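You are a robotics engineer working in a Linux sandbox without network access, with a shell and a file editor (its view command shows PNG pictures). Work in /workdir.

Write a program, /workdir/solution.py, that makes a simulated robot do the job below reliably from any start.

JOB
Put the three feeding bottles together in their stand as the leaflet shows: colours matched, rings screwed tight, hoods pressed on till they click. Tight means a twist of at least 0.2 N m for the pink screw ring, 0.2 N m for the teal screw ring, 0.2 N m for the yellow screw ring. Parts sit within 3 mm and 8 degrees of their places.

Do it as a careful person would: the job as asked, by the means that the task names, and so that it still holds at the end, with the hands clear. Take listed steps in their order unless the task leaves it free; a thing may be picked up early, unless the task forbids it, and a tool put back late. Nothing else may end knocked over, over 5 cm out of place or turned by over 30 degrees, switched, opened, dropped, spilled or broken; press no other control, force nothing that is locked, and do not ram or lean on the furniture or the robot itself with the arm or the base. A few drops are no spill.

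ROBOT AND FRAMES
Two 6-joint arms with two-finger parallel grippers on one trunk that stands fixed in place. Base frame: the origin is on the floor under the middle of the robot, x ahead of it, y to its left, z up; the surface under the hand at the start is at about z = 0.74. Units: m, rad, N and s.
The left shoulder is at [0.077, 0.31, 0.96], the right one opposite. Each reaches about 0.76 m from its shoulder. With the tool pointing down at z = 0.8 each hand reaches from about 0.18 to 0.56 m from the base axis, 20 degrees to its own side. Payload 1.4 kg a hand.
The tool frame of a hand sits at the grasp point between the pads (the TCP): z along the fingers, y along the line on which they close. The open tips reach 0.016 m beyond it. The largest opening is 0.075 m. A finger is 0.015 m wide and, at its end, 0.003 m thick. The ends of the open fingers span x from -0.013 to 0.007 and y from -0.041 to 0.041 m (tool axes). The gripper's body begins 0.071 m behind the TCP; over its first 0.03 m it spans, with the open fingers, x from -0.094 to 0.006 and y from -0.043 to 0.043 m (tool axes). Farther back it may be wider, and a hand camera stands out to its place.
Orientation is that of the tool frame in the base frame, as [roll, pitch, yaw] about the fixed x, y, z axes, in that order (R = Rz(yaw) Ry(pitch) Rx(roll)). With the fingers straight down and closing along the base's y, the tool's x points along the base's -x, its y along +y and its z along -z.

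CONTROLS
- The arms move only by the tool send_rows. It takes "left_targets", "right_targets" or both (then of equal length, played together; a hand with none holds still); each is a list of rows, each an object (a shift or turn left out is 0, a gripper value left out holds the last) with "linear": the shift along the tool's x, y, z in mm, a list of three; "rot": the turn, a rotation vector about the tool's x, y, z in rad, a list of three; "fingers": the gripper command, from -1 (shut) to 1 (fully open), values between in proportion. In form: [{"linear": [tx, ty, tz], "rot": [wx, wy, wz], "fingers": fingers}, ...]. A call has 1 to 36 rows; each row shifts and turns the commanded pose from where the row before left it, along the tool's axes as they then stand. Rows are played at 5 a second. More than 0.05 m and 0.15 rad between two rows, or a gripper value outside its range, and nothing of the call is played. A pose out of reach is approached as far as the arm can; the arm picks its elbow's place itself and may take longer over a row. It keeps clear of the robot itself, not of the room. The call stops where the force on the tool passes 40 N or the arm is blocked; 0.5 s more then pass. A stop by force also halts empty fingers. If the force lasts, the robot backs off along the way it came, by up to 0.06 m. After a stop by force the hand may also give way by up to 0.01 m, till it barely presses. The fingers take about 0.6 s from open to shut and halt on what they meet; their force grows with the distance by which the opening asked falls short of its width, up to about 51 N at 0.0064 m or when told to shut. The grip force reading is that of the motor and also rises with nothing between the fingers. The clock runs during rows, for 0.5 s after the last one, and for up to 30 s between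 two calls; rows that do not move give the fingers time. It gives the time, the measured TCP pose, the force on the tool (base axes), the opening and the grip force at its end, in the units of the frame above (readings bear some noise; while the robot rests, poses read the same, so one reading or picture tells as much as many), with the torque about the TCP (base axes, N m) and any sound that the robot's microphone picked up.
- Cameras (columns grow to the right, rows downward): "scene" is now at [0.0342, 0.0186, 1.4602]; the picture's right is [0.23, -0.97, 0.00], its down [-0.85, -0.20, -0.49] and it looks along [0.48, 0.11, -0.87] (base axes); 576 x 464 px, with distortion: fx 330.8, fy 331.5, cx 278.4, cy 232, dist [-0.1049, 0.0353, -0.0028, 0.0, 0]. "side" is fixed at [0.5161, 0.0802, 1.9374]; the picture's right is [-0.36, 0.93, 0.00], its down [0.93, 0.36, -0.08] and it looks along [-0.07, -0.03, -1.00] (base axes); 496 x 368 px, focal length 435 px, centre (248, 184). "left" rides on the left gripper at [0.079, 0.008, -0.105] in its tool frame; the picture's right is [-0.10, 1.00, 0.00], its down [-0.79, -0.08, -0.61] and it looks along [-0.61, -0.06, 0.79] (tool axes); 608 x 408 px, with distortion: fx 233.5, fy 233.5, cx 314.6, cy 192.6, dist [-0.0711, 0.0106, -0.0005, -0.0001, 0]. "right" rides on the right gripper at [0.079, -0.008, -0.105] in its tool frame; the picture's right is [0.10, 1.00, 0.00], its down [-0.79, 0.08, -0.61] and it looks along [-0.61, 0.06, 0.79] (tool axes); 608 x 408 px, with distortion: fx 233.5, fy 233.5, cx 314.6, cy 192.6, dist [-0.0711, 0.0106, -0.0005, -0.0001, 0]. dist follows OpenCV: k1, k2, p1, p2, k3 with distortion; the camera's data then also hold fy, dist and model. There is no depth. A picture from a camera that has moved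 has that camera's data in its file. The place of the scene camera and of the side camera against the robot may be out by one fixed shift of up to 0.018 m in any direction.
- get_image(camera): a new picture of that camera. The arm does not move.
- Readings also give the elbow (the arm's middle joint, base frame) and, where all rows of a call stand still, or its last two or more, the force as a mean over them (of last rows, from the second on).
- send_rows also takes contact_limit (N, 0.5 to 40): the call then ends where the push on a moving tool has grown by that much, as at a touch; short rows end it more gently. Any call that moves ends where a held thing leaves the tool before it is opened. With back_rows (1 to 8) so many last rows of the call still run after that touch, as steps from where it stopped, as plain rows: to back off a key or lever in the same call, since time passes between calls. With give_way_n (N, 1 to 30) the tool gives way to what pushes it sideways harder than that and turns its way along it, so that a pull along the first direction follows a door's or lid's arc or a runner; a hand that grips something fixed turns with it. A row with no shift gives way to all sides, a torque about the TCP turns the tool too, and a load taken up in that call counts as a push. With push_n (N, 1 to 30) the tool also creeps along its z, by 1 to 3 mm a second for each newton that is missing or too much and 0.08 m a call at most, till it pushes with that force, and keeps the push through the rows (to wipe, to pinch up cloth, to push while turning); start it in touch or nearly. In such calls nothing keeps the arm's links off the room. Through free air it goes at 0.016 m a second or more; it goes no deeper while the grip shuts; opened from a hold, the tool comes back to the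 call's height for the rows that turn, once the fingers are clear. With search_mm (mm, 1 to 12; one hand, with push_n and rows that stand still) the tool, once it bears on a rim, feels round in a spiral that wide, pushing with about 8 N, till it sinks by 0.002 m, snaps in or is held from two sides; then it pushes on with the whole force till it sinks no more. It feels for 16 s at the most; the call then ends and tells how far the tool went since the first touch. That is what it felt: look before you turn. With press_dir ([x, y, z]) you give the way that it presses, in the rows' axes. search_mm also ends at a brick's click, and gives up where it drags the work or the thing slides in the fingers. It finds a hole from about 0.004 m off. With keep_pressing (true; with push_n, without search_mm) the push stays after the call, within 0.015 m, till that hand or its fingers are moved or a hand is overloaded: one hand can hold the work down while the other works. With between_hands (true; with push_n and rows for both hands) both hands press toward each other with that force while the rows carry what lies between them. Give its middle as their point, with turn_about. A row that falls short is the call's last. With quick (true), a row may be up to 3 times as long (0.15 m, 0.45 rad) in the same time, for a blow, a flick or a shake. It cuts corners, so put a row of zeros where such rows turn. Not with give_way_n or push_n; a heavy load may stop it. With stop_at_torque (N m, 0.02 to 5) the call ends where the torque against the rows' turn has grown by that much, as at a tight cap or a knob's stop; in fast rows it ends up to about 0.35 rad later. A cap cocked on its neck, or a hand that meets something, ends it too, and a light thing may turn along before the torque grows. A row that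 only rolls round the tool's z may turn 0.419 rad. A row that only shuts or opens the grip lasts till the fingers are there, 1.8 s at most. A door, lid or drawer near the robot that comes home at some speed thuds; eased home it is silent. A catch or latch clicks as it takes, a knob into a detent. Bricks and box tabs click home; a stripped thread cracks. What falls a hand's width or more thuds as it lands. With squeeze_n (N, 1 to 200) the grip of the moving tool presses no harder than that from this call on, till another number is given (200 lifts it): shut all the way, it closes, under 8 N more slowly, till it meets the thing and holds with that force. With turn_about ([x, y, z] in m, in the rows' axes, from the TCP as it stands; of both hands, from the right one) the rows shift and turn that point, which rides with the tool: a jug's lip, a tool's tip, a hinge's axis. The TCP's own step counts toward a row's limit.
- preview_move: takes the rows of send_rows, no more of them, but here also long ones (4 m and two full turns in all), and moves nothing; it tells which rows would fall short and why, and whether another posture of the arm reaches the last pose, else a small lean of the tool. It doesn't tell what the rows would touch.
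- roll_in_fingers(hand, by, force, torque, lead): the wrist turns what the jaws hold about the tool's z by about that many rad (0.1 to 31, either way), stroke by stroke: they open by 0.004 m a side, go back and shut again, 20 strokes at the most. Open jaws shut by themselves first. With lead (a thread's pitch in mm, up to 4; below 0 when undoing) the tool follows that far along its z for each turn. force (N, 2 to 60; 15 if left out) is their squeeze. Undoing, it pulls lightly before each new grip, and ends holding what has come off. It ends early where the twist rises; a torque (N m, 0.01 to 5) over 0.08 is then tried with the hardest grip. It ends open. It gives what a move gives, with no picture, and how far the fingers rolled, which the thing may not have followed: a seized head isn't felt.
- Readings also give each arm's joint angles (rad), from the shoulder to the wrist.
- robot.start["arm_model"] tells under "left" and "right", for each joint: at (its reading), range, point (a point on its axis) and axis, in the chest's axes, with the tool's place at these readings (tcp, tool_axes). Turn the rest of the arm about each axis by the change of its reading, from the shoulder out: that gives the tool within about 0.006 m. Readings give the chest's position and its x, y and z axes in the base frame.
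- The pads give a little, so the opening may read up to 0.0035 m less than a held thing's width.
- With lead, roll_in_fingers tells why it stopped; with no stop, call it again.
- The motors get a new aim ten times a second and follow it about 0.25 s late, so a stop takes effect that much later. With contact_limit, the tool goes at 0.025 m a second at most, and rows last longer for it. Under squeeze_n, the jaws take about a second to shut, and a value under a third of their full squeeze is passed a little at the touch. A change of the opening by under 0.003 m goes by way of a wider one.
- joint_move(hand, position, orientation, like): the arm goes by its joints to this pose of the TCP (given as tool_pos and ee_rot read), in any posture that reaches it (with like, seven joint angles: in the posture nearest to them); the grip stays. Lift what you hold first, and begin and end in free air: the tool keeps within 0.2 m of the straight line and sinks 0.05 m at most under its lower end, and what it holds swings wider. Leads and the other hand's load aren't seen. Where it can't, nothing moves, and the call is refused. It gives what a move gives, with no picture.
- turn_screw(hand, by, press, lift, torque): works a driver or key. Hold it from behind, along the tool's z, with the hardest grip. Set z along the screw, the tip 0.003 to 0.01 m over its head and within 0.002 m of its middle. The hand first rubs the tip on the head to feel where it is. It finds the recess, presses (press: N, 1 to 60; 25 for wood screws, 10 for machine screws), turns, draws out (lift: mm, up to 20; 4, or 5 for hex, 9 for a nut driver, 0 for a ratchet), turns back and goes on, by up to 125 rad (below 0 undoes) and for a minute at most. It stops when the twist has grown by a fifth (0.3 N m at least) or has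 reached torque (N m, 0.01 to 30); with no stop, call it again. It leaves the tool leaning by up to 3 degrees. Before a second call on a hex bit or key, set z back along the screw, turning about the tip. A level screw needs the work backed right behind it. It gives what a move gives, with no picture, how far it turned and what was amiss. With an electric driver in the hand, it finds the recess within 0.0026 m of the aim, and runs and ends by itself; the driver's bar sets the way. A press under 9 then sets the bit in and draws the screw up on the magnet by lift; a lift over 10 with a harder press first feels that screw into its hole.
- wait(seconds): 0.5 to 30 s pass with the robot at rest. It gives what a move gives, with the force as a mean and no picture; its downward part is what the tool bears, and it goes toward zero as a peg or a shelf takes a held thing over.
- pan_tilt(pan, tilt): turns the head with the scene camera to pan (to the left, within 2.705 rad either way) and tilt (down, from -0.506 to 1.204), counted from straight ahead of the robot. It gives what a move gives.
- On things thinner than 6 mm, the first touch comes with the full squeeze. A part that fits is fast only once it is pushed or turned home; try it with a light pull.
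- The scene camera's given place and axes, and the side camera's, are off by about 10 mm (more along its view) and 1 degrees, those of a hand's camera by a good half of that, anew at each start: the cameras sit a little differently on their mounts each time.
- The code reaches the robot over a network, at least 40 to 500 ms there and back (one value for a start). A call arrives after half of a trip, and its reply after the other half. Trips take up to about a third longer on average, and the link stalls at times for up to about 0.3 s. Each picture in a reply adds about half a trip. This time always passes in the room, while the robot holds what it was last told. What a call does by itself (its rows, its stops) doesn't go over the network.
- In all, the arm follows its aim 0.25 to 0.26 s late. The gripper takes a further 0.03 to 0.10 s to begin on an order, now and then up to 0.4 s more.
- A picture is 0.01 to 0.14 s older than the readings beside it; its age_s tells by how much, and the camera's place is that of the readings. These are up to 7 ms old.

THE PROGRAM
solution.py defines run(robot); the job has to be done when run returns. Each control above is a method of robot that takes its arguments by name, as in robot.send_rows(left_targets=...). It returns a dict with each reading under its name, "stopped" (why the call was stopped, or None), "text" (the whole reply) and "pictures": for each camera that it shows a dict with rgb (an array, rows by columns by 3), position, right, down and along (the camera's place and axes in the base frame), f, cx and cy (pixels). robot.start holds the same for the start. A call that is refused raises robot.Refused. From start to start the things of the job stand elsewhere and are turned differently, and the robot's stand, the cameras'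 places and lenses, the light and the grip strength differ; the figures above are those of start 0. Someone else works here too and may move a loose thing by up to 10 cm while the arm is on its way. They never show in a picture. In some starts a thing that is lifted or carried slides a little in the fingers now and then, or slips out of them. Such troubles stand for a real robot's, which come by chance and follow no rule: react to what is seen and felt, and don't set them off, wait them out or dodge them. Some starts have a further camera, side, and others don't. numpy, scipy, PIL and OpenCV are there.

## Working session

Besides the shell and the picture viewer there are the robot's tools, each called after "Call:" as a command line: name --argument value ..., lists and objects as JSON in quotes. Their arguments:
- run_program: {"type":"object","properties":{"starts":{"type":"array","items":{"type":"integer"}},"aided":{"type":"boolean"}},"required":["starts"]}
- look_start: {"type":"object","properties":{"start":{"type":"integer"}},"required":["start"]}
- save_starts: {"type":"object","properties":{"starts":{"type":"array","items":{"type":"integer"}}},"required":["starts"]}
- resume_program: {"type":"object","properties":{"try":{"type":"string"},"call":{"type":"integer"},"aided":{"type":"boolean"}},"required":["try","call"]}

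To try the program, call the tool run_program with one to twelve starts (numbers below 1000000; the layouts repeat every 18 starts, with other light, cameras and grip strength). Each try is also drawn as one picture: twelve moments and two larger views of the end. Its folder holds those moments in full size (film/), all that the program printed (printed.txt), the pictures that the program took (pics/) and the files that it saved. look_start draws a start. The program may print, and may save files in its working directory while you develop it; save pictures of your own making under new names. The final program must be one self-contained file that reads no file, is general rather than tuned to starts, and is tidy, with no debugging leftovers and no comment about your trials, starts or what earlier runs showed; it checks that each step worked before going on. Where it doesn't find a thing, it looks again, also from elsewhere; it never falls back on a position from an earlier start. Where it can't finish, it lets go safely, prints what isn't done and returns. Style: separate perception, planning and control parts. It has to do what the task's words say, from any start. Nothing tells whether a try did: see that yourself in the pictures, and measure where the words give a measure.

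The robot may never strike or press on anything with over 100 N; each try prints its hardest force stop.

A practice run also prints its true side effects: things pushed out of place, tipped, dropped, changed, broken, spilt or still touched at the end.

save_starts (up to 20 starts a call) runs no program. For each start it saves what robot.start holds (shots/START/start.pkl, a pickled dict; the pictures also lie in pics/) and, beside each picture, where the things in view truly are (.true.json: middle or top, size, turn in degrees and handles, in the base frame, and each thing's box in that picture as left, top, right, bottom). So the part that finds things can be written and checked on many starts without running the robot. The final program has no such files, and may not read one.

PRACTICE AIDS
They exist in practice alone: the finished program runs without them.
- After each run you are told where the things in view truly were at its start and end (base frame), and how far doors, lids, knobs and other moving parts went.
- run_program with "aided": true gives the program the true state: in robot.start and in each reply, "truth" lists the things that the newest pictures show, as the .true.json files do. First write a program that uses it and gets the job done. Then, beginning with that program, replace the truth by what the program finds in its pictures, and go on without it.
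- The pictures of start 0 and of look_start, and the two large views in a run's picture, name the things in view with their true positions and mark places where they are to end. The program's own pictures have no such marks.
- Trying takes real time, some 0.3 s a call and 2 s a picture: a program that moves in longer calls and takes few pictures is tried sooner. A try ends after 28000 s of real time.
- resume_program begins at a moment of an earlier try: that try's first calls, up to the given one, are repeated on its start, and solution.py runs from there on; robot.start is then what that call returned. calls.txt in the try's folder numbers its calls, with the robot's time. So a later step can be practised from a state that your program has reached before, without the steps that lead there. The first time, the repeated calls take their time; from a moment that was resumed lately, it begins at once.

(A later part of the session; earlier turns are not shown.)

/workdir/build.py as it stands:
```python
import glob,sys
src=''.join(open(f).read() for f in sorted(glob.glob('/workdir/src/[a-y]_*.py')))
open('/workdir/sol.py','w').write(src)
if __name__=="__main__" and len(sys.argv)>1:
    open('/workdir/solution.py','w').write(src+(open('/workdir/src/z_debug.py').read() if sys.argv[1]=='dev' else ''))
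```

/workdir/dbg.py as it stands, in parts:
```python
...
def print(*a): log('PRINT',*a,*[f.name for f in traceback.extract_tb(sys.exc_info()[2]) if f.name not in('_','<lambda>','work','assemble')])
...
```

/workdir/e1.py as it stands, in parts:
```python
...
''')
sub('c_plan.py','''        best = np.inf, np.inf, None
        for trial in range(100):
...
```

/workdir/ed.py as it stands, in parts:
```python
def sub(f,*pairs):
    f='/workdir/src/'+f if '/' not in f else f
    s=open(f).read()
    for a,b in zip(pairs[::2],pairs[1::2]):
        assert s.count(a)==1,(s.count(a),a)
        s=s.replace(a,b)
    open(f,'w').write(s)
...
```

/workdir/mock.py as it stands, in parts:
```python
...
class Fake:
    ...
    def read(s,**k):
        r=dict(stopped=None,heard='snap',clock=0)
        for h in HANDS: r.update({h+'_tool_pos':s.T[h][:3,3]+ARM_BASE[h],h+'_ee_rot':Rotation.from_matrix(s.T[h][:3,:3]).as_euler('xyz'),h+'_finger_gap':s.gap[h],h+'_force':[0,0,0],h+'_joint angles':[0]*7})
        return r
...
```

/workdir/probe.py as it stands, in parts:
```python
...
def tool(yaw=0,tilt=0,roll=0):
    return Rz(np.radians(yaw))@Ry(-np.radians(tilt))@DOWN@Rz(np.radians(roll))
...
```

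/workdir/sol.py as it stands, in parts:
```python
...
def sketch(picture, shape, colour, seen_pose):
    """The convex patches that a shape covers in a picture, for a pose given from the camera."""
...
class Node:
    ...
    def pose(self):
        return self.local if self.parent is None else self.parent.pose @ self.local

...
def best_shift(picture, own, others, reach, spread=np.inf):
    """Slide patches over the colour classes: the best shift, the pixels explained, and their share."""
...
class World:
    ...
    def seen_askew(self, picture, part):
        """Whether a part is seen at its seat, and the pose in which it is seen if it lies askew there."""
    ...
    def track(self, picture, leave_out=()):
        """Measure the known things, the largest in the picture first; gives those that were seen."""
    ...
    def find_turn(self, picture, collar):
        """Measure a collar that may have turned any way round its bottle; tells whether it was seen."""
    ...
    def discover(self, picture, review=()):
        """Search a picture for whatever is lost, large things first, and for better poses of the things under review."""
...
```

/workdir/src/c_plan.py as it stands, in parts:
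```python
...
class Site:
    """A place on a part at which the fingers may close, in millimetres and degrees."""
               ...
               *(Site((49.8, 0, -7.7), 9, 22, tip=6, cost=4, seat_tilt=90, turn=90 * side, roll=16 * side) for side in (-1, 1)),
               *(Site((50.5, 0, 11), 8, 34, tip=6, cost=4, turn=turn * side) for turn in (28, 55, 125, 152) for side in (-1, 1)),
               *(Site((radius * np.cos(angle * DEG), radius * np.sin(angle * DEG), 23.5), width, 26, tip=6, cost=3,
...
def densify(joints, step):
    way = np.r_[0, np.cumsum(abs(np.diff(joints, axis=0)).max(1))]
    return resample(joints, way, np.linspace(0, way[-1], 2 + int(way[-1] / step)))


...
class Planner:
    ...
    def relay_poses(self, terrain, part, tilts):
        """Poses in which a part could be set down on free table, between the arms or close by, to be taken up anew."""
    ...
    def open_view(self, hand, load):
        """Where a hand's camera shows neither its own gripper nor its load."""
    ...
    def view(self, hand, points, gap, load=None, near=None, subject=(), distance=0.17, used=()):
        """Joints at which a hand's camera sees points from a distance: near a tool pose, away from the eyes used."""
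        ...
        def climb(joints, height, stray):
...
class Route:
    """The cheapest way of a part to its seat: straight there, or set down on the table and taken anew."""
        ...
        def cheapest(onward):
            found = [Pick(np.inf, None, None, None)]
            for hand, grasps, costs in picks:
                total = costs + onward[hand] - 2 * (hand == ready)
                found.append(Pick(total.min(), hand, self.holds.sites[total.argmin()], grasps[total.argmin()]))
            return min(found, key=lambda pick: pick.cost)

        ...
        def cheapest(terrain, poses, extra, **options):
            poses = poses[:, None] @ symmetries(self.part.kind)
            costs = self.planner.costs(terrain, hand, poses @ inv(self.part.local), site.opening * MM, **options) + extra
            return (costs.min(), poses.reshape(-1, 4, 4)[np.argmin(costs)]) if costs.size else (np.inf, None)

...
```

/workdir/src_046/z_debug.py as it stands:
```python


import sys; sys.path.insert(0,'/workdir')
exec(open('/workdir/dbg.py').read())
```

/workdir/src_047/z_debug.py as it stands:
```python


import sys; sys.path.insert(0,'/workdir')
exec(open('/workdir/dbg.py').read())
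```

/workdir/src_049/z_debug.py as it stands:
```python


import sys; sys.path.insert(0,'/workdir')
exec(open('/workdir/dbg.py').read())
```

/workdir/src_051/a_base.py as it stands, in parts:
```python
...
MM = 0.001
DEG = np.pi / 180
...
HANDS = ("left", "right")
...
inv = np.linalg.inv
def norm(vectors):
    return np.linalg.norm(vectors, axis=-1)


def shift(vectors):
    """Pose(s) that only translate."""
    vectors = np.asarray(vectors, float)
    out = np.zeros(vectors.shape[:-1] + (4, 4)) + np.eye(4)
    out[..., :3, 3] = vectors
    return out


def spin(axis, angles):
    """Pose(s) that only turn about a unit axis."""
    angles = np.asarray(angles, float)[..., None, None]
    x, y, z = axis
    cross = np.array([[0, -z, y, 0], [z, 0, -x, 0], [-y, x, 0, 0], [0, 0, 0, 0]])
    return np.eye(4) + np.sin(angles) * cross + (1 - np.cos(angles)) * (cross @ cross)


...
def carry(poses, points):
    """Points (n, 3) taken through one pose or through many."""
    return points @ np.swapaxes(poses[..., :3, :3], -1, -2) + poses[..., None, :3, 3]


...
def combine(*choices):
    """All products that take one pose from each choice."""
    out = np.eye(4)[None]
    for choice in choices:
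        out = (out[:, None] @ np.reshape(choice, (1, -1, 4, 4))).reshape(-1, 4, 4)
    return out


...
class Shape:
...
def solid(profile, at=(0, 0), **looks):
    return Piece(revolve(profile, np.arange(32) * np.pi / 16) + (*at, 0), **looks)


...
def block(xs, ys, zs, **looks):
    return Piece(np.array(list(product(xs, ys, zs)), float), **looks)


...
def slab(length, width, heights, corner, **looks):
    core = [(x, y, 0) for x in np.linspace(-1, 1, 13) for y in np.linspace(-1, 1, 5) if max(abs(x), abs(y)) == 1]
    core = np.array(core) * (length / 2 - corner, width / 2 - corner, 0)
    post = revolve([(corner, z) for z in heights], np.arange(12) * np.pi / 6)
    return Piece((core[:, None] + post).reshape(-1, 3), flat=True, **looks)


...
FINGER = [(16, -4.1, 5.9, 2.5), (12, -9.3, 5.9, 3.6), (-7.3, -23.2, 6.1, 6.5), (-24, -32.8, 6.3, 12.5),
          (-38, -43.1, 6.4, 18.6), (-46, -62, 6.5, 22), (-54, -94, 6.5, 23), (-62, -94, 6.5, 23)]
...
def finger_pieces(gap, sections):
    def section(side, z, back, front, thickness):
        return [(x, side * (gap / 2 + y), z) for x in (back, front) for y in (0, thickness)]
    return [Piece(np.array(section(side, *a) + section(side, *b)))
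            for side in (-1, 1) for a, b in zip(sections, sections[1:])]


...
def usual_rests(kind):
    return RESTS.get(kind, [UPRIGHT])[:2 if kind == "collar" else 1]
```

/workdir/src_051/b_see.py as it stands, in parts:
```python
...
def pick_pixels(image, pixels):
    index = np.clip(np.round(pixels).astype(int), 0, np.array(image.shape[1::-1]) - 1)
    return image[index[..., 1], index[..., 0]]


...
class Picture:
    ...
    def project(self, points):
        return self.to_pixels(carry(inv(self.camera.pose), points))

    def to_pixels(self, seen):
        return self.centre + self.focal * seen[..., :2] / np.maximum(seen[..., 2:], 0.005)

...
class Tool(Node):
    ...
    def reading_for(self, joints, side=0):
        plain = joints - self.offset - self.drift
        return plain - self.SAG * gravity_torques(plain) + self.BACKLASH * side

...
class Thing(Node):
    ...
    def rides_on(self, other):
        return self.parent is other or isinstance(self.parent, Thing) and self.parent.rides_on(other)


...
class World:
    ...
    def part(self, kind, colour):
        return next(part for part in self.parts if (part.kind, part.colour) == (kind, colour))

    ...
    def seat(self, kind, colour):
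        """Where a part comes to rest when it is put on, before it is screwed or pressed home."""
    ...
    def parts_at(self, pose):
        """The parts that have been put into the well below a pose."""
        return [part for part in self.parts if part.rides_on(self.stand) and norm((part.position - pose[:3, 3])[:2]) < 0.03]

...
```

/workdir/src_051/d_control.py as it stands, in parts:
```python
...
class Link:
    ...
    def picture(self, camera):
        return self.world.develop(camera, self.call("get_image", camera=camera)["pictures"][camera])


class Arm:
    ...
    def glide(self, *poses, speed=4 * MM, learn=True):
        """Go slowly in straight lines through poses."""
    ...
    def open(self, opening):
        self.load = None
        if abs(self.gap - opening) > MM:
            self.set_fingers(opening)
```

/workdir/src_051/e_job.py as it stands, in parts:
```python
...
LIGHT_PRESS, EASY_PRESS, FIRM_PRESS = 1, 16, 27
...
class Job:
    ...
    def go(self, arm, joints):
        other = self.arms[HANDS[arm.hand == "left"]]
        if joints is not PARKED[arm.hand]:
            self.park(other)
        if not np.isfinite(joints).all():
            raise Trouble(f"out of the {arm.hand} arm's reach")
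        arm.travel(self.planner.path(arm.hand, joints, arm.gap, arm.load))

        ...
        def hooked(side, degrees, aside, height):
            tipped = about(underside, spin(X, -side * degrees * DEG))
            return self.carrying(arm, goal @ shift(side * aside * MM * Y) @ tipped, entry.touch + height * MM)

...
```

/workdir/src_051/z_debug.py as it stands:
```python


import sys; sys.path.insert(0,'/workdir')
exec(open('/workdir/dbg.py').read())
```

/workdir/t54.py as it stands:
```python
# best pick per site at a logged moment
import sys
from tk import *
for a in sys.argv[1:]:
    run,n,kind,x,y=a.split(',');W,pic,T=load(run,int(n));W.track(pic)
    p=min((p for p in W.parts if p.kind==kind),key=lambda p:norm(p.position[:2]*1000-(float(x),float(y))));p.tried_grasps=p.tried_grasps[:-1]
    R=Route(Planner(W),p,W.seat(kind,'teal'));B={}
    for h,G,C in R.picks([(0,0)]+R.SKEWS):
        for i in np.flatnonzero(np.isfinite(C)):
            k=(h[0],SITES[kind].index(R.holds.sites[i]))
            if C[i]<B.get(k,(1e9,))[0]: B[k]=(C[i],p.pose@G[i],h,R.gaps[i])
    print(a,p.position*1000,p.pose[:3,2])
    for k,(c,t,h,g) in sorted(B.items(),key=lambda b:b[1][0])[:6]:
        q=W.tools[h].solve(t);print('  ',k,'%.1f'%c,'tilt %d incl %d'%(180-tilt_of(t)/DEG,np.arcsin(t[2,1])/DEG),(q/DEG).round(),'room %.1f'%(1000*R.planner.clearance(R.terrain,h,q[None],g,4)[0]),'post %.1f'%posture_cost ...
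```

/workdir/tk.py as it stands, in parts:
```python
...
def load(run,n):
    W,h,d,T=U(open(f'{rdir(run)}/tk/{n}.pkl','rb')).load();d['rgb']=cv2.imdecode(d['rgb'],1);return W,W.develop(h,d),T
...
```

```bash
cd /workdir; for v in "50.5, 0, 11), 8, 34, tip=6, cost=4, turn=turn * side) for turn in (20, 40, 60, 120, 140, 160" "50, 0, 14), 8, 34, tip=6, cost=4, turn=turn * side) for turn in (28, 55, 125, 152" "49.5, 0, 15), 9, 34, tip=6, cost=4, turn=turn * side) for turn in (22, 44, 136, 158" "49.5, 0, 15), 9, 34, tip=5, cost=4, turn=turn * side) for turn in (25, 50, 130, 155"; do cp src_051/c_plan.py src/; python3 - "$v" <<'E'
from ed import *
import sys
sub('c_plan.py','50.5, 0, 11), 8, 34, tip=6, cost=4, turn=turn * side) for turn in (28, 55, 125, 152',sys.argv[1])
E
python3 build.py; echo "$v"; for a in 050_80,192 050_98,202 049_116,182 049_116,200; do python3 t54.py $a,collar,790,444 | sed -n 2,3p | tr '\n' ' '; echo; done; done; cp src_051/c_plan.py src/
```

```text
50.5, 0, 11), 8, 34, tip=6, cost=4, turn=turn * side) for turn in (20, 40, 60, 120, 140, 160
   ('l', 23) 13.1 tilt 55 incl -2 [ 14.  79. -50.   7.  -4.   1.] room 24.7 post 0.5    ('l', 10) 27.6 tilt 55 incl 11 [ 11.  80. -52.   8.   2.  13.] room 19.0 post 1.0 

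   ('l', 23) 11.2 tilt 55 incl 6 [ 14.  78. -49.   6.  -4.  10.] room 19.0 post 0.4    ('l', 10) 27.6 tilt 55 incl 11 [ 12.  79. -52.   9.   2.  13.] room 19.0 post 1.0 

50, 0, 14), 8, 34, tip=6, cost=4, turn=turn * side) for turn in (28, 55, 125, 152
   ('l', 10) 27.6 tilt 55 incl 11 [ 11.  80. -52.   8.   2.  13.] room 19.0 post 1.0    ('l', 20) 52.0 tilt 62 incl 27 [ 20.  87. -63.  16. -42.  61.] room 11.0 post 8.0 

   ('l', 10) 27.6 tilt 55 incl 11 [ 12.  79. -52.   9.   2.  13.] room 19.0 post 1.0    ('l', 20) 48.1 tilt 62 incl 27 [ 21.  86. -62.  16. -42.  60.] room 11.0 post 6.8 
   ('l', 19) 41.9 tilt 57 incl -39 [ 18.  86. -57.   4.  -2. -47.] room 6.5 post 2.6 
49.5, 0, 15), 9, 34, tip=6, cost=4, turn=turn * side) for turn in (22, 44, 136, 158
   ('l', 19) 11.2 tilt 55 incl 5 [ 13.  78. -49.   7.  -2.   9.] room 19.0 post 0.5    ('l', 10) 27.6 tilt 55 incl 11 [ 11.  80. -52.   8.   2.  13.] room 19.0 post 1.0 

   ('l', 19) 11.1 tilt 55 incl 6 [ 13.  78. -49.   7.  -2.   9.] room 19.0 post 0.5    ('l', 10) 27.6 tilt 55 incl 11 [ 12.  79. -52.   9.   2.  13.] room 19.0 post 1.0 
   ('l', 19) 42.5 tilt 57 incl -39 [ 16.  84. -54.   3.   5. -52.] room 8.5 post 1.4 
49.5, 0, 15), 9, 34, tip=5, cost=4, turn=turn * side) for turn in (25, 50, 130, 155
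   ('l', 19) 9.8 tilt 55 incl 5 [ 12.  78. -49.   6.   1.   7.] room 26.0 post 0.4    ('l', 10) 27.6 tilt 55 incl 11 [ 11.  80. -52.   8.   2.  13.] room 19.0 post 1.0 

   ('l', 19) 7.7 tilt 60 incl 0 [ 16.  75. -39.  -4. -12.   8.] room 11.0 post 0.0    ('l', 10) 27.6 tilt 55 incl 11 [ 12.  79. -52.   9.   2.  13.] room 19.0 post 1.0 
   ('l', 19) 42.6 tilt 55 incl -36 [ 16.  86. -59.   8.   8. -51.] room 12.5 post 3.6 Traceback (most recent call last):
  File "/workdir/t54.py", line 5, in <module>
    run,n,kind,x,y=a.split(',');W,pic,T=load(run,int(n));W.track(pic)
                                        ~~~~^^^^^^^^^^^^
  File "/workdir/tk.py", line 14, in load
    W,h,d,T=U(open(f'{rdir(run)}/tk/{n}.pkl','rb')).load();d['rgb']=cv2.imdecode(d['rgb'],1);return W,W.develop(h,d),T
              ~~~~^^^^^^^^^^^^^^^^^^^^^^^^^^^^^^^^
FileNotFoundError: [Errno 2] No such file or directory: '/workdir/runs/050_start98/tk/202.pkl'
Traceback (most recent call last):
  File "/workdir/t54.py", line 5, in <module>
    run,n,kind,x,y=a.split(',');W,pic,T=load(run,int(n));W.track(pic)
                                        ~~~~^^^^^^^^^^^^
  File "/workdir/tk.py", line 14, in load
    W,h,d,T=U(open(f'{rdir(run)}/tk/{n}.pkl','rb')).load();d['rgb']=cv2.imdecode(d['rgb'],1);return W,W.develop(h,d),T
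              ~~~~^^^^^^^^^^^^^^^^^^^^^^^^^^^^^^^^
FileNotFoundError: [Errno 2] No such file or directory: '/workdir/runs/050_start98/tk/202.pkl'
Traceback (most recent call last):
  File "/workdir/t54.py", line 5, in <module>
    run,n,kind,x,y=a.split(',');W,pic,T=load(run,int(n));W.track(pic)
                                        ~~~~^^^^^^^^^^^^
  File "/workdir/tk.py", line 14, in load
    W,h,d,T=U(open(f'{rdir(run)}/tk/{n}.pkl','rb')).load();d['rgb']=cv2.imdecode(d['rgb'],1);return W,W.develop(h,d),T
              ~~~~^^^^^^^^^^^^^^^^^^^^^^^^^^^^^^^^
FileNotFoundError: [Errno 2] No such file or directory: '/workdir/runs/050_start98/tk/202.pkl'
Traceback (most recent call last):
  File "/workdir/t54.py", line 5, in <module>
    run,n,kind,x,y=a.split(',');W,pic,T=load(run,int(n));W.track(pic)
                                        ~~~~^^^^^^^^^^^^
  File "/workdir/tk.py", line 14, in load
    W,h,d,T=U(open(f'{rdir(run)}/tk/{n}.pkl','rb')).load();d['rgb']=cv2.imdecode(d['rgb'],1);return W,W.develop(h,d),T
              ~~~~^^^^^^^^^^^^^^^^^^^^^^^^^^^^^^^^
FileNotFoundError: [Errno 2] No such file or directory: '/workdir/runs/050_start98/tk/202.pkl'
```

```bash
cd /workdir; python3 - <<'E'
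from ed import *
sub('c_plan.py','50.5, 0, 11), 8, 34, tip=6, cost=4, turn=turn * side) for turn in (28, 55, 125, 152','49.5, 0, 15), 9, 34, tip=6, cost=4, turn=turn * side) for turn in (23, 46, 134, 157')
E
python3 build.py final; for a in 050_80,192 049_116,182 049_116,200; do python3 t54.py $a,collar,790,444 | sed -n 2p; done; awk 'length($0)>126 {print FILENAME":"FNR": "$0}' src/[a-e]*.py
```

```text
   ('l', 19) 11.2 tilt 55 incl 5 [ 13.  78. -49.   7.  -1.   8.] room 19.0 post 0.5
   ('l', 19) 11.1 tilt 55 incl 6 [ 13.  78. -49.   7.  -1.   8.] room 19.0 post 0.5
   ('l', 19) 43.0 tilt 57 incl -38 [ 16.  85. -55.   4.   6. -52.] room 9.1 post 2.0
src/a_base.py:167:     """How far the joints' commands have to lead for the tool to exert a force and a moment at a point (from the arm's base)."""
src/b_see.py:656:         apart = norm(np.subtract(*picture.project(carry(poses, part.shape.points)))) * norm(askew.start[:3, 3]) / picture.focal
src/b_see.py:882:         """A tray's outline is the same when turned round; the edges of its fixtures, over all sightings, tell how it stands."""
src/b_see.py:886:             edges = sum(pick_pixels(picture.classes["grey edge"], patch.pixels).mean() for patch in patches if not patch.sharp)
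src/c_plan.py:147:                *(Site((49.8, 0, -7.7), 9, 22, tip=6, cost=4, seat_tilt=90, turn=90 * side, roll=16 * side) for side in (-1, 1)),
src/c_plan.py:148:                *(Site((49.5, 0, 15), 9, 34, tip=6, cost=4, turn=turn * side) for turn in (23, 46, 134, 157) for side in (-1, 1)),
src/c_plan.py:319:         poses = combine(self.relay_poses(terrain, part, range(0, 181, 15)), symmetries(part.kind)[::1 + 2 * (part.kind != "collar")])
src/d_control.py:128:         effort = np.max([norm(moves[:, :3]) / 0.035, norm(moves[:, 3:]) / 0.125, abs(np.diff(path, axis=0)).max(1) / 0.125], 0)
src/e_job.py:213:                 arm.glide(shift(8 * MM * Z) @ arm.tool.pose, self.carrying(arm, shift(aside) @ goal, entry.touch + 6 * MM), learn=False)
src/e_job.py:311:         sides = (stand @ spin(Z, np.array([-30, 0, 30, 150, 180, 210]) * DEG))[:, :3, 0] if press == FIRM_PRESS else [np.zeros(3)]
src/e_job.py:314:             return stroke.merit - 0.3 * (norm(self.arms[stroke.hand].tool.position - part.position) + stroke.side @ stand[:3, 1])
src/e_job.py:316:         stroke = max((self.planner.stroke(hand, part, abs(angle), press, side) for hand in HANDS for side in sides), key=worth)
src/e_job.py:466:         parts = [part for part in self.world.parts if part.kind == kind and part.known and not part.rides_on(self.world.stand)]
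src/e_job.py:468:         pairs = [(part, colour) for part in held or parts for colour in colours if part.colour == colour or part.colour not in COLOURS]
```

```bash
cd /workdir; cp solution.py /tmp/before.py; awk 'length($0)>120 && length($0)<=126 {print FILENAME":"FNR": "$0}' src/[a-e]*.py | sed 's/src\///'; python3 -c "import black" ; python3 -c "import autopep8"; which ruff yapf
```

```text
a_base.py:232:     return [slab(length, width, (0, 4), 10)] + rims + [solid([(r, 4), (r, h)], at, sharp=False) for *at, r, h in fixtures]
a_base.py:259:     "leaflet": Shape([Piece(carry(LEAFLET_LEAN, block((0, 1), (-220, 220), (z, z + 10)).points)) for z in range(0, 300, 10)]),
a_base.py:279:     body = finger_pieces(gap, FINGER[4:]) + [block((-20, 6), (-46, 46), (-68, -52)), block((-94, 6), (-46, 46), (-84, -68)),
b_see.py:132:         out[top - self.low[1]:bottom - self.low[1], left - self.low[0]:right - self.low[0]] = image[top:bottom, left:right]
b_see.py:586:         return [part for part in self.parts if part.rides_on(self.stand) and norm((part.position - pose[:3, 3])[:2]) < 0.03]
b_see.py:621:                     if norm(a / norm(a) - b / norm(b)) > other.shape.radius / norm(a) + near.shape.radius / norm(b) + 0.1:
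b_see.py:690:         gains = [best_shift(picture, own, others, 2)[1] if (own := sketch(picture, collar.shape, collar.colour, seen @ turn))
b_see.py:787:             if point is not None and norm(point - seat[:3, 3]) < 0.05 and (thing.kind == "bottle" or self.parts_at(seat)):
b_see.py:794:         family = [(thing, np.eye(4))] + [(part, inv(thing.pose) @ part.pose) for part in self.parts if part.rides_on(thing)]
b_see.py:893:         """Search a picture for whatever is lost, large things first, and for better poses of the things under review."""
c_plan.py:106:         site = max(pose @ symmetries(kind) @ self.frame, key=lambda site: site[1, 1] - 20 * norm(site[:3, 3] - self.contact))
c_plan.py:156:               *(Site((0, 10, 30), 21, 38, tip=5, cost=15, turn=90 + roll, roll=roll, firmness=0.55) for roll in (-90, 90)),
c_plan.py:351:         shown = pick_pixels(self.open_view(hand, load), camera.picture.to_pixels(carry(inv(tools @ camera.local), points)))
c_plan.py:383:             joints = densify(np.r_[climb(tool.joints, height, variant > 0), climb(goal, height, variant > 0)[::-1]], 0.025)
c_plan.py:431:         """When is "now", "later" (once the earlier steps are done) or "early" (to a relay that will be in reach later)."""
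c_plan.py:434:         gone = [part] + [other for other in world.parts if self.later and STEPS.index(other.kind) < STEPS.index(part.kind)]
c_plan.py:454:         poses = self.planner.relay_poses(self.around_relays, self.part, [rest[0] for rest in usual_rests(self.part.kind)])
c_plan.py:527:             costs = self.planner.costs(terrain, hand, poses @ inv(self.part.local), site.opening * MM, **options) + extra
c_plan.py:531:         seated = cheapest(self.around_seat, self.seat[None], 0 if fit_to_seat and not self.early else np.inf, lift=self.entry)
d_control.py:71:             steps += list(np.linspace(steps[-1], command, 2 + int(max(norm(move[:3]) / 0.044, norm(move[3:]) / 0.138)))[1:])
d_control.py:108:             reading = self.tool.reading_for(joints, np.where(abs(joints - self.tool.joints) > 0.004, side, self.tool.side))
e_job.py:127:         return Route(self.planner, part, self.world.seat(part.kind, colour), "early" if part in self.hemmed_in else "now")
e_job.py:227:         ways = np.array([[hooked(side, tip, 4, 9), hooked(side, tip, 4, 0), hooked(side, tip, -2, 0), hooked(side, 0, -1, -5)]
e_job.py:346:         phases = [(lean, 3 * lean * PRESS) for lean in shares if leaning] + [(1, wrench * share) for share in shares[1:]]
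e_job.py:451:             self.go(arm, self.planner.view(arm.hand, points, arm.gap, arm.load, near, self.world.parts_at(shift(before)),
e_job.py:475:         plans = [list(zip(some, order)) for some in permutations(parts, count) for order in permutations(colours, count)]
e_job.py:542:         left = [f"{kind} of the {colour} bottle" for kind in TASKS for colour in COLOURS if (kind, colour) not in self.done]Traceback (most recent call last):
  File "<string>", line 1, in <module>
    import black
ModuleNotFoundError: No module named 'black'
Traceback (most recent call last):
  File "<string>", line 1, in <module>
    import autopep8
ModuleNotFoundError: No module named 'autopep8'
which: no ruff in (/usr/local/sbin:/usr/local/bin:/usr/sbin:/usr/bin:/sbin:/bin)
which: no yapf in (/usr/local/sbin:/usr/local/bin:/usr/sbin:/usr/bin:/sbin:/bin)
```

```bash
cd /workdir; sed -n '617,623p;689,692p;786,788p' src/b_see.py; sed -n 279,281p src/a_base.py; python3 - <<'E'
from ed import *
def br(f,line_start,at,indent):
    "break the one line that holds line_start just before `at`"
    p='/workdir/src/'+f;L=open(p).read().split('\n');I=[i for i,l in enumerate(L) if line_start in l];assert len(I)==1,(line_start,I)
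    l=L[I[0]];j=l.index(at,l.index(line_start)+1);col=l.index(indent)+len(indent) if isinstance(indent,str) else indent
    L[I[0]]=l[:j].rstrip()+'\n'+' '*col+l[j:];open(p,'w').write('\n'.join(L))
sub('a_base.py','''"""How far the joints' commands have to lead for the tool to exert a force and a moment at a point (from the arm's base)."""''','''"""How far the commands must lead the joints to exert a force and a moment at a point (from the arm's base)."""''',
'''    return [slab(length, width, (0, 4), 10)] + rims + [solid([(r, 4), (r, h)], at, sharp=False) for *at, r, h in fixtures]''',
'''    posts = [solid([(radius, 4), (radius, height)], at, sharp=False) for *at, radius, height in fixtures]
    return [slab(length, width, (0, 4), 10)] + rims + posts''')
br('a_base.py','"leaflet": Shape([','for z in','Shape([')
br('a_base.py','body = finger_pieces(gap, FINGER[4:])','block((-94',') + [')
sub('b_see.py','''        out[top - self.low[1]:bottom - self.low[1], left - self.low[0]:right - self.low[0]] = image''','''        x, y = self.low
        out[top - y:bottom - y, left - x:right - x] = image''',
'''"""A tray's outline is the same when turned round; the edges of its fixtures, over all sightings, tell how it stands."""''','''"""A tray's outline is the same when turned round; the edges of its fixtures tell how it stands."""''',
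'''for whatever is lost, large things first, and for better poses of the things under review.''','''for whatever is lost, large things first, and for better poses of those under review.''',
'''        apart = norm(np.subtract(*picture.project(carry(poses, part.shape.points)))) * norm(askew.start[:3, 3]) / picture.focal''',
'''        pixels_apart = norm(np.subtract(*picture.project(carry(poses, part.shape.points))))
        apart = pixels_apart * norm(askew.start[:3, 3]) / picture.focal''')
br('b_see.py','return [part for part in self.parts if part.rides_on(self.stand) and','if part.rides','return [')
br('b_see.py','edges = sum(pick_pixels','for patch in','sum(')
br('b_see.py','family = [(thing, np.eye(4))]','for part in','))] + [')
br('c_plan.py','site = max(pose @ symmetries','key=','max(')
br('c_plan.py','Site((49.8, 0, -7.7)','for side','*(')
br('c_plan.py','Site((49.5, 0, 15)','for turn','*(')
br('c_plan.py','Site((0, 10, 30)','for roll','*(')
br('c_plan.py','poses = combine(self.relay_poses','symmetries','combine(')
br('c_plan.py','gone = [part] + [','if self.later','] + [')
sub('c_plan.py','''        shown = pick_pixels(self.open_view(hand, load), camera.picture.to_pixels(carry(inv(tools @ camera.local), points)))''',
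'''        pixels = camera.picture.to_pixels(carry(inv(tools @ camera.local), points))
        shown = pick_pixels(self.open_view(hand, load), pixels)''',
'''            joints = densify(np.r_[climb(tool.joints, height, variant > 0), climb(goal, height, variant > 0)[::-1]], 0.025)''',
'''            up, down = climb(tool.joints, height, variant > 0), climb(goal, height, variant > 0)[::-1]
            joints = densify(np.r_[up, down], 0.025)''',
'''(to a relay that will be in reach later)''','''(to a relay that stays in reach)''',
'''        poses = self.planner.relay_poses(self.around_relays, self.part, [rest[0] for rest in usual_rests(self.part.kind)])''',
'''        tilts = [rest[0] for rest in usual_rests(self.part.kind)]
        poses = self.planner.relay_poses(self.around_relays, self.part, tilts)''',
'''            costs = self.planner.costs(terrain, hand, poses @ inv(self.part.local), site.opening * MM, **options) + extra''',
'''            tools = poses @ inv(self.part.local)
            costs = self.planner.costs(terrain, hand, tools, site.opening * MM, **options) + extra''',
'''        seated = cheapest(self.around_seat, self.seat[None], 0 if fit_to_seat and not self.early else np.inf, lift=self.entry)''',
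'''        ban = 0 if fit_to_seat and not self.early else np.inf
        seated = cheapest(self.around_seat, self.seat[None], ban, lift=self.entry)''')
sub('d_control.py','''            steps += list(np.linspace(steps[-1], command, 2 + int(max(norm(move[:3]) / 0.044, norm(move[3:]) / 0.138)))[1:])''',
'''            count = 2 + int(max(norm(move[:3]) / 0.044, norm(move[3:]) / 0.138))
            steps += list(np.linspace(steps[-1], command, count)[1:])''',
'''            reading = self.tool.reading_for(joints, np.where(abs(joints - self.tool.joints) > 0.004, side, self.tool.side))''',
'''            moved = abs(joints - self.tool.joints) > 0.004
            reading = self.tool.reading_for(joints, np.where(moved, side, self.tool.side))''')
br('d_control.py','effort = np.max([','abs(np.diff','np.max([')
sub('e_job.py','''        return Route(self.planner, part, self.world.seat(part.kind, colour), "early" if part in self.hemmed_in else "now")''',
'''        when = "early" if part in self.hemmed_in else "now"
        return Route(self.planner, part, self.world.seat(part.kind, colour), when)''',
'''        sides = (stand @ spin(Z, np.array([-30, 0, 30, 150, 180, 210]) * DEG))[:, :3, 0] if press == FIRM_PRESS else [np.zeros(3)]''',
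'''        along_stand = (stand @ spin(Z, np.array([-30, 0, 30, 150, 180, 210]) * DEG))[:, :3, 0]
        sides = along_stand if press == FIRM_PRESS else [np.zeros(3)]''',
'''            return stroke.merit - 0.3 * (norm(self.arms[stroke.hand].tool.position - part.position) + stroke.side @ stand[:3, 1])''',
'''            way = norm(self.arms[stroke.hand].tool.position - part.position)
            return stroke.merit - 0.3 * (way + stroke.side @ stand[:3, 1])''',
'''        stroke = max((self.planner.stroke(hand, part, abs(angle), press, side) for hand in HANDS for side in sides), key=worth)''',
'''        strokes = [self.planner.stroke(hand, part, abs(angle), press, side) for hand in HANDS for side in sides]
        stroke = max(strokes, key=worth)''',
'''if leaning] + [(1, wrench * share) for share in shares[1:]]''','''if leaning]
        phases += [(1, wrench * share) for share in shares[1:]]''',
'''            self.go(arm, self.planner.view(arm.hand, points, arm.gap, arm.load, near, self.world.parts_at(shift(before)),
                                           0.17 + 0.03 * len(used), used))''','''            subject, distance = self.world.parts_at(shift(before)), 0.17 + 0.03 * len(used)
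            self.go(arm, self.planner.view(arm.hand, points, arm.gap, arm.load, near, subject, distance, used))''')
br('e_job.py','arm.glide(shift(8 * MM * Z)','self.carrying','arm.glide(')
br('e_job.py','ways = np.array([[hooked','hooked(side, tip, -2','np.array([[')
br('e_job.py','parts = [part for part in self.world.parts if part.kind == kind and part.known','if part.kind','parts = [')
br('e_job.py','pairs = [(part, colour)','if part.colour','pairs = [')
br('e_job.py','plans = [list(zip','for some','plans = [')
br('e_job.py','left = [f"{kind} of the','if (kind','left = [')
E
```

```text
            if other.known and other not in leave_out:
                seen = to_camera @ other.pose
                if near is not None:
                    a, b = seen[:3, 3], (to_camera @ near.pose)[:3, 3]
                    if norm(a / norm(a) - b / norm(b)) > other.shape.radius / norm(a) + near.shape.radius / norm(b) + 0.1:
                        continue
                patches += sketch(picture, other.shape, other.colour, seen)
        turns = spin(Z, np.arange(-90, 90, 6) * DEG)
        gains = [best_shift(picture, own, others, 2)[1] if (own := sketch(picture, collar.shape, collar.colour, seen @ turn))
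                 else 0 for turn in turns]
        if max(gains) < 100:
            point = picture.on_level(seed, seat[2, 3])
            if point is not None and norm(point - seat[:3, 3]) < 0.05 and (thing.kind == "bottle" or self.parts_at(seat)):
                ways += [(PERCHED, seat[2, 3] + 4 * MM)] + [(ACROSS, seat[2, 3] + 30 * MM)] * (thing.kind == "straw")
    body = finger_pieces(gap, FINGER[4:]) + [block((-20, 6), (-46, 46), (-68, -52)), block((-94, 6), (-46, 46), (-84, -68)),
                                             block((-74, -14), (-30, 30), (-135, -84))]
    return Shape(finger_pieces(gap + 0.5, FINGER[:5]) + [piece._replace(sharp=False) for piece in body])
```

```bash
cd /workdir; python3 - <<'E'
from ed import *
sub('b_see.py','''                    if norm(a / norm(a) - b / norm(b)) > other.shape.radius / norm(a) + near.shape.radius / norm(b) + 0.1:''',
'''                    span = other.shape.radius / norm(a) + near.shape.radius / norm(b)
                    if norm(a / norm(a) - b / norm(b)) > span + 0.1:''',
'''        gains = [best_shift(picture, own, others, 2)[1] if (own := sketch(picture, collar.shape, collar.colour, seen @ turn))
                 else 0 for turn in turns]''','''        sketches = [sketch(picture, collar.shape, collar.colour, seen @ turn) for turn in turns]
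        gains = [best_shift(picture, own, others, 2)[1] if own else 0 for own in sketches]''',
'''            if point is not None and norm(point - seat[:3, 3]) < 0.05 and (thing.kind == "bottle" or self.parts_at(seat)):''',
'''            at_seat = point is not None and norm(point - seat[:3, 3]) < 0.05
            if at_seat and (thing.kind == "bottle" or self.parts_at(seat)):''')
E
python3 build.py final; awk 'length($0)>120' solution.py | wc -l; sed -n '/    def find_turn/,/    def rests/p' src/b_see.py; sed -n '/    def seen_askew/,/    def track/p' src/b_see.py; (python3 mock.py 8 > /tmp/m8.txt 2>&1 &); cat > t64.py <<'E'
# same results before and after tidying
import importlib.util,sys
from tk import *
import tk
def res():
    out=[]
    for run,n in (('049_116',198),('049_119',301),('049_119',717)):
        W,pic,T=load(run,n);W.track(pic);W.discover(pic)
        if n==717: out.append(W.find_turn(pic,W.part('collar','yellow')))
        if n==301: out.append([W.seen_askew(pic,p)[0] for p in W.parts if p.rides_on(W.stand)])
        out.append(round(float(sum(t.pose.sum() for t in W.things)),7))
    return out
print(res())
E
python3 t64.py; mkdir -p /tmp/old; cp /tmp/before.py /tmp/old/sol.py; cp t64.py tk.py dv.py /tmp/old/; (cd /tmp/old; python3 t64.py); sleep 150; cat /tmp/m8.txt | cut -c1-400
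```

```text
0
    def find_turn(self, picture, collar):
        """Measure a collar that may have turned any way round its bottle; tells whether it was seen."""
        others, seen = self.backdrop(picture, [collar], collar), inv(picture.camera.pose) @ collar.pose
        turns = spin(Z, np.arange(-90, 90, 6) * DEG)
        sketches = [sketch(picture, collar.shape, collar.colour, seen @ turn) for turn in turns]
        gains = [best_shift(picture, own, others, 2)[1] if own else 0 for own in sketches]
        if max(gains) < 100:
            return False
        collar.change_axes(turns[np.argmax(gains)])
        return self.measure(picture, collar, collar.spread(0, (0, 0, 4))).good

    def find_table(self, picture):
        """The table top as the rectangle that holds the most wood: its pose and its half sizes."""
        xs, ys = np.arange(0.05, 1.3, 5 * MM), np.arange(-0.9, 1.2, 5 * MM)
        spots = np.stack(np.meshgrid(xs, ys, [TABLE], indexing="ij"), -1)[:, :, 0]
        covered = np.maximum(picture.classes["grey"], picture.classes["white"])
        evidence = (np.maximum(picture.classes["wood"], 0.4 * covered) - 0.5) * picture.valid

        def best_run(values):
            total = np.cumsum(values - 1)
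            end = np.argmax(total - np.minimum.accumulate(total))
            return slice(np.argmin(total[:end + 1]), end + 1)

        def rectangle(turn):
            pixels = picture.project(carry(turn, spots))
            wood = sample(evidence, pixels)
            across = best_run(wood[abs(xs - 0.65) < 0.3].sum(0))
            along = best_run(wood[:, across].sum(1))
            corners = np.c_[xs[along][[0, -1]], ys[across][[0, -1]], [TABLE] * 2]
            return wood[along, across].sum(), turn @ shift(corners.mean(0)), np.ptp(corners, axis=0)[:2] / 2

        self.table = max(map(rectangle, spin(Z, np.arange(-10, 10, 0.5) * DEG)), key=lambda tried: tried[0])[1:]

    def find_leaflet(self, picture):
        """The leaflet is where its lower outline parts white paper from wood."""
        def outline(inset):
            bottom = [(0, y, inset) for y in np.linspace(-200, 200, 16)]
            sides = [(0, side * (211 - inset), z) for side in (-1, 1) for z in np.linspace(10, 140, 8)]
            return carry(LEAFLET_LEAN, np.array(bottom + sides) * MM)

        pose = self.table[0]
        for step, inset in ((15 * MM, 14), (1 * MM, 5)):
            offsets = np.array(list(product(np.arange(-20, 21) * step, np.arange(-20, 21) * step, [0])))
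            poses = combine(pose, shift(offsets), spin(Z, np.arange(-4, 5) * inset / 4 * DEG))
            paper = pick_pixels(picture.classes["white"], picture.project(carry(poses, outline(inset))))
            wood = pick_pixels(picture.classes["wood"], picture.project(carry(poses, outline(-inset))))
            scores = (paper * wood).sum(1)
            pose = small_move(np.mean([delta_of(good) for good in poses[scores >= 0.97 * scores.max()]], 0))
        self.leaflet.place(None, pose, 0, 0)

    def inside_table(self, points):
        """How far points lie inside the edges of the table."""
        pose, half = self.table
        return (half - abs(carry(inv(pose), points)[..., :2])).min(-1)

    def ground(self, point):
        """The height of the surface on which a part at this point would rest."""
        for thing in [self.stand] + self.trays:
            top = thing.shape.pieces[0].points.max(0)
            if thing.known and (abs(carry(inv(thing.pose), point)[0, :2]) < top[:2]).all():
                return TABLE + top[2]
        return TABLE

    def plausible(self, point):
        if self.inside_table(point)[0] < 0 or min(norm((point - base)[:2]) for base in ARM_BASE.values()) > 0.88:
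            return False
        behind = carry(inv(self.leaflet.pose), point)[0]
        return behind[0] < -0.01 or abs(behind[1]) > 0.225 + 0.3 * behind[0]

    def over_table(self, picture):
        """The picture with every colour class blanked where it shows neither the table nor what is on it."""
        pose, half = self.table
        top = Shape([slab(*(2 * half / MM + 10), [0, 40], 1)])
        mask = np.zeros(picture.valid.shape, np.float32)
        for patch in sketch(picture, top, None, inv(picture.camera.pose) @ pose):
            cv2.fillConvexPoly(mask, patch.pixels.astype(np.int32), 1)
        blanked = copy(picture)
        blanked.classes = {colour: member * mask for colour, member in picture.classes.items()}
        return blanked

    def seeds(self, picture, colour, size, others):
        """Pixels in the middle of blobs of a colour that no known thing explains."""
        free = picture.classes[colour] * picture.valid
        for patch in others:
            if patch.colour == colour:
                cv2.fillConvexPoly(free, np.round(patch.pixels).astype(np.int32), 0)
                cv2.polylines(free, [np.round(patch.pixels).astype(np.int32)], True, 0, 4)
        radius = size * picture.focal / (picture.camera.position[2] - TABLE + 0.1)
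        step = max(1, int(radius / 3))
        dense = ndimage.gaussian_filter(cv2.blur(free, (step, step))[::step, ::step], radius / step / 2)
        peaks = np.argwhere((dense == ndimage.maximum_filter(dense, int(2 * radius / step) | 1)) & (dense > 0.12))
        peaks = peaks[np.argsort(-dense[tuple(peaks.T)])][:, ::-1] * step
        return list(peaks.astype(float))

    def rests(self, picture, thing, seed):
    def seen_askew(self, picture, part):
        """Whether a part is seen at its seat, and the pose in which it is seen if it lies askew there."""
        straight = self.measure(picture, part)
        askew = self.fit(picture, part, part.spread((5, 5, 6), (11, 11, 4)))[0]
        if not askew.beats(straight):
            return straight.good, None
        poses = np.array([part.pose, part.pose @ small_move(askew.delta)])
        pixels_apart = norm(np.subtract(*picture.project(carry(poses, part.shape.points))))
        apart = pixels_apart * norm(askew.start[:3, 3]) / picture.focal
        return True, poses[1] if apart.mean() > 3 * MM else None

    def track(self, picture, leave_out=()):
[103.4616482, [True, np.True_, True, np.True_, np.True_, np.True_, True, np.True_, False, True], 99.9826968, np.True_, 99.3571352]
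[103.4616482, [True, np.True_, True, np.True_, np.True_, np.True_, True, np.True_, False, True], 99.9826968, np.True_, 99.3571352]
8 111s 490 L|bo L <The bottle of the pink bottle: done>  L <The bottle of the teal bottle: done>  L <The bottle of the yellow bottle: done> |co L <The collar of the yellow bottle: done>  L <The collar of the pink bottle: done>  L(19)L <The collar of the teal bottle: done> |st R <The straw of the yellow bottle: done>  R(8)L <The straw of the teal bottle: done>  RR <The straw of the pink bottle: don
```

```bash
cd /workdir; sed 's/ <The [a-z]* of the [a-z]* bottle: done[^>]*> //g' /tmp/m8.txt; python3 build.py final; rm -rf src_051; cp -r src src_051; cp solution.py final_051.py; md5sum solution.py; tail -14 solution.py
```

```text
8 111s 490 L|bo L L L|co L L L(19)L|st R R(8)L RR|te L L R|ri L.....N16-42 R......N12-42 RL....N18-42|ho L RL RL|ha    <ok> 
7e68e3a2b8546f7ea6e51cde565943f1  solution.py
                print(f"The {arm.hand} arm stays where it is: {trouble}")
        left = [f"{kind} of the {colour} bottle" for kind in TASKS for colour in COLOURS
                if (kind, colour) not in self.done]
        print("Not done: " + ", ".join(left) if left else "All three bottles are put together.")


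def run(robot):
    job = Job(robot)
    try:
        job.work()
    except Trouble as trouble:
        print(trouble)
    finally:
        job.finish()
```

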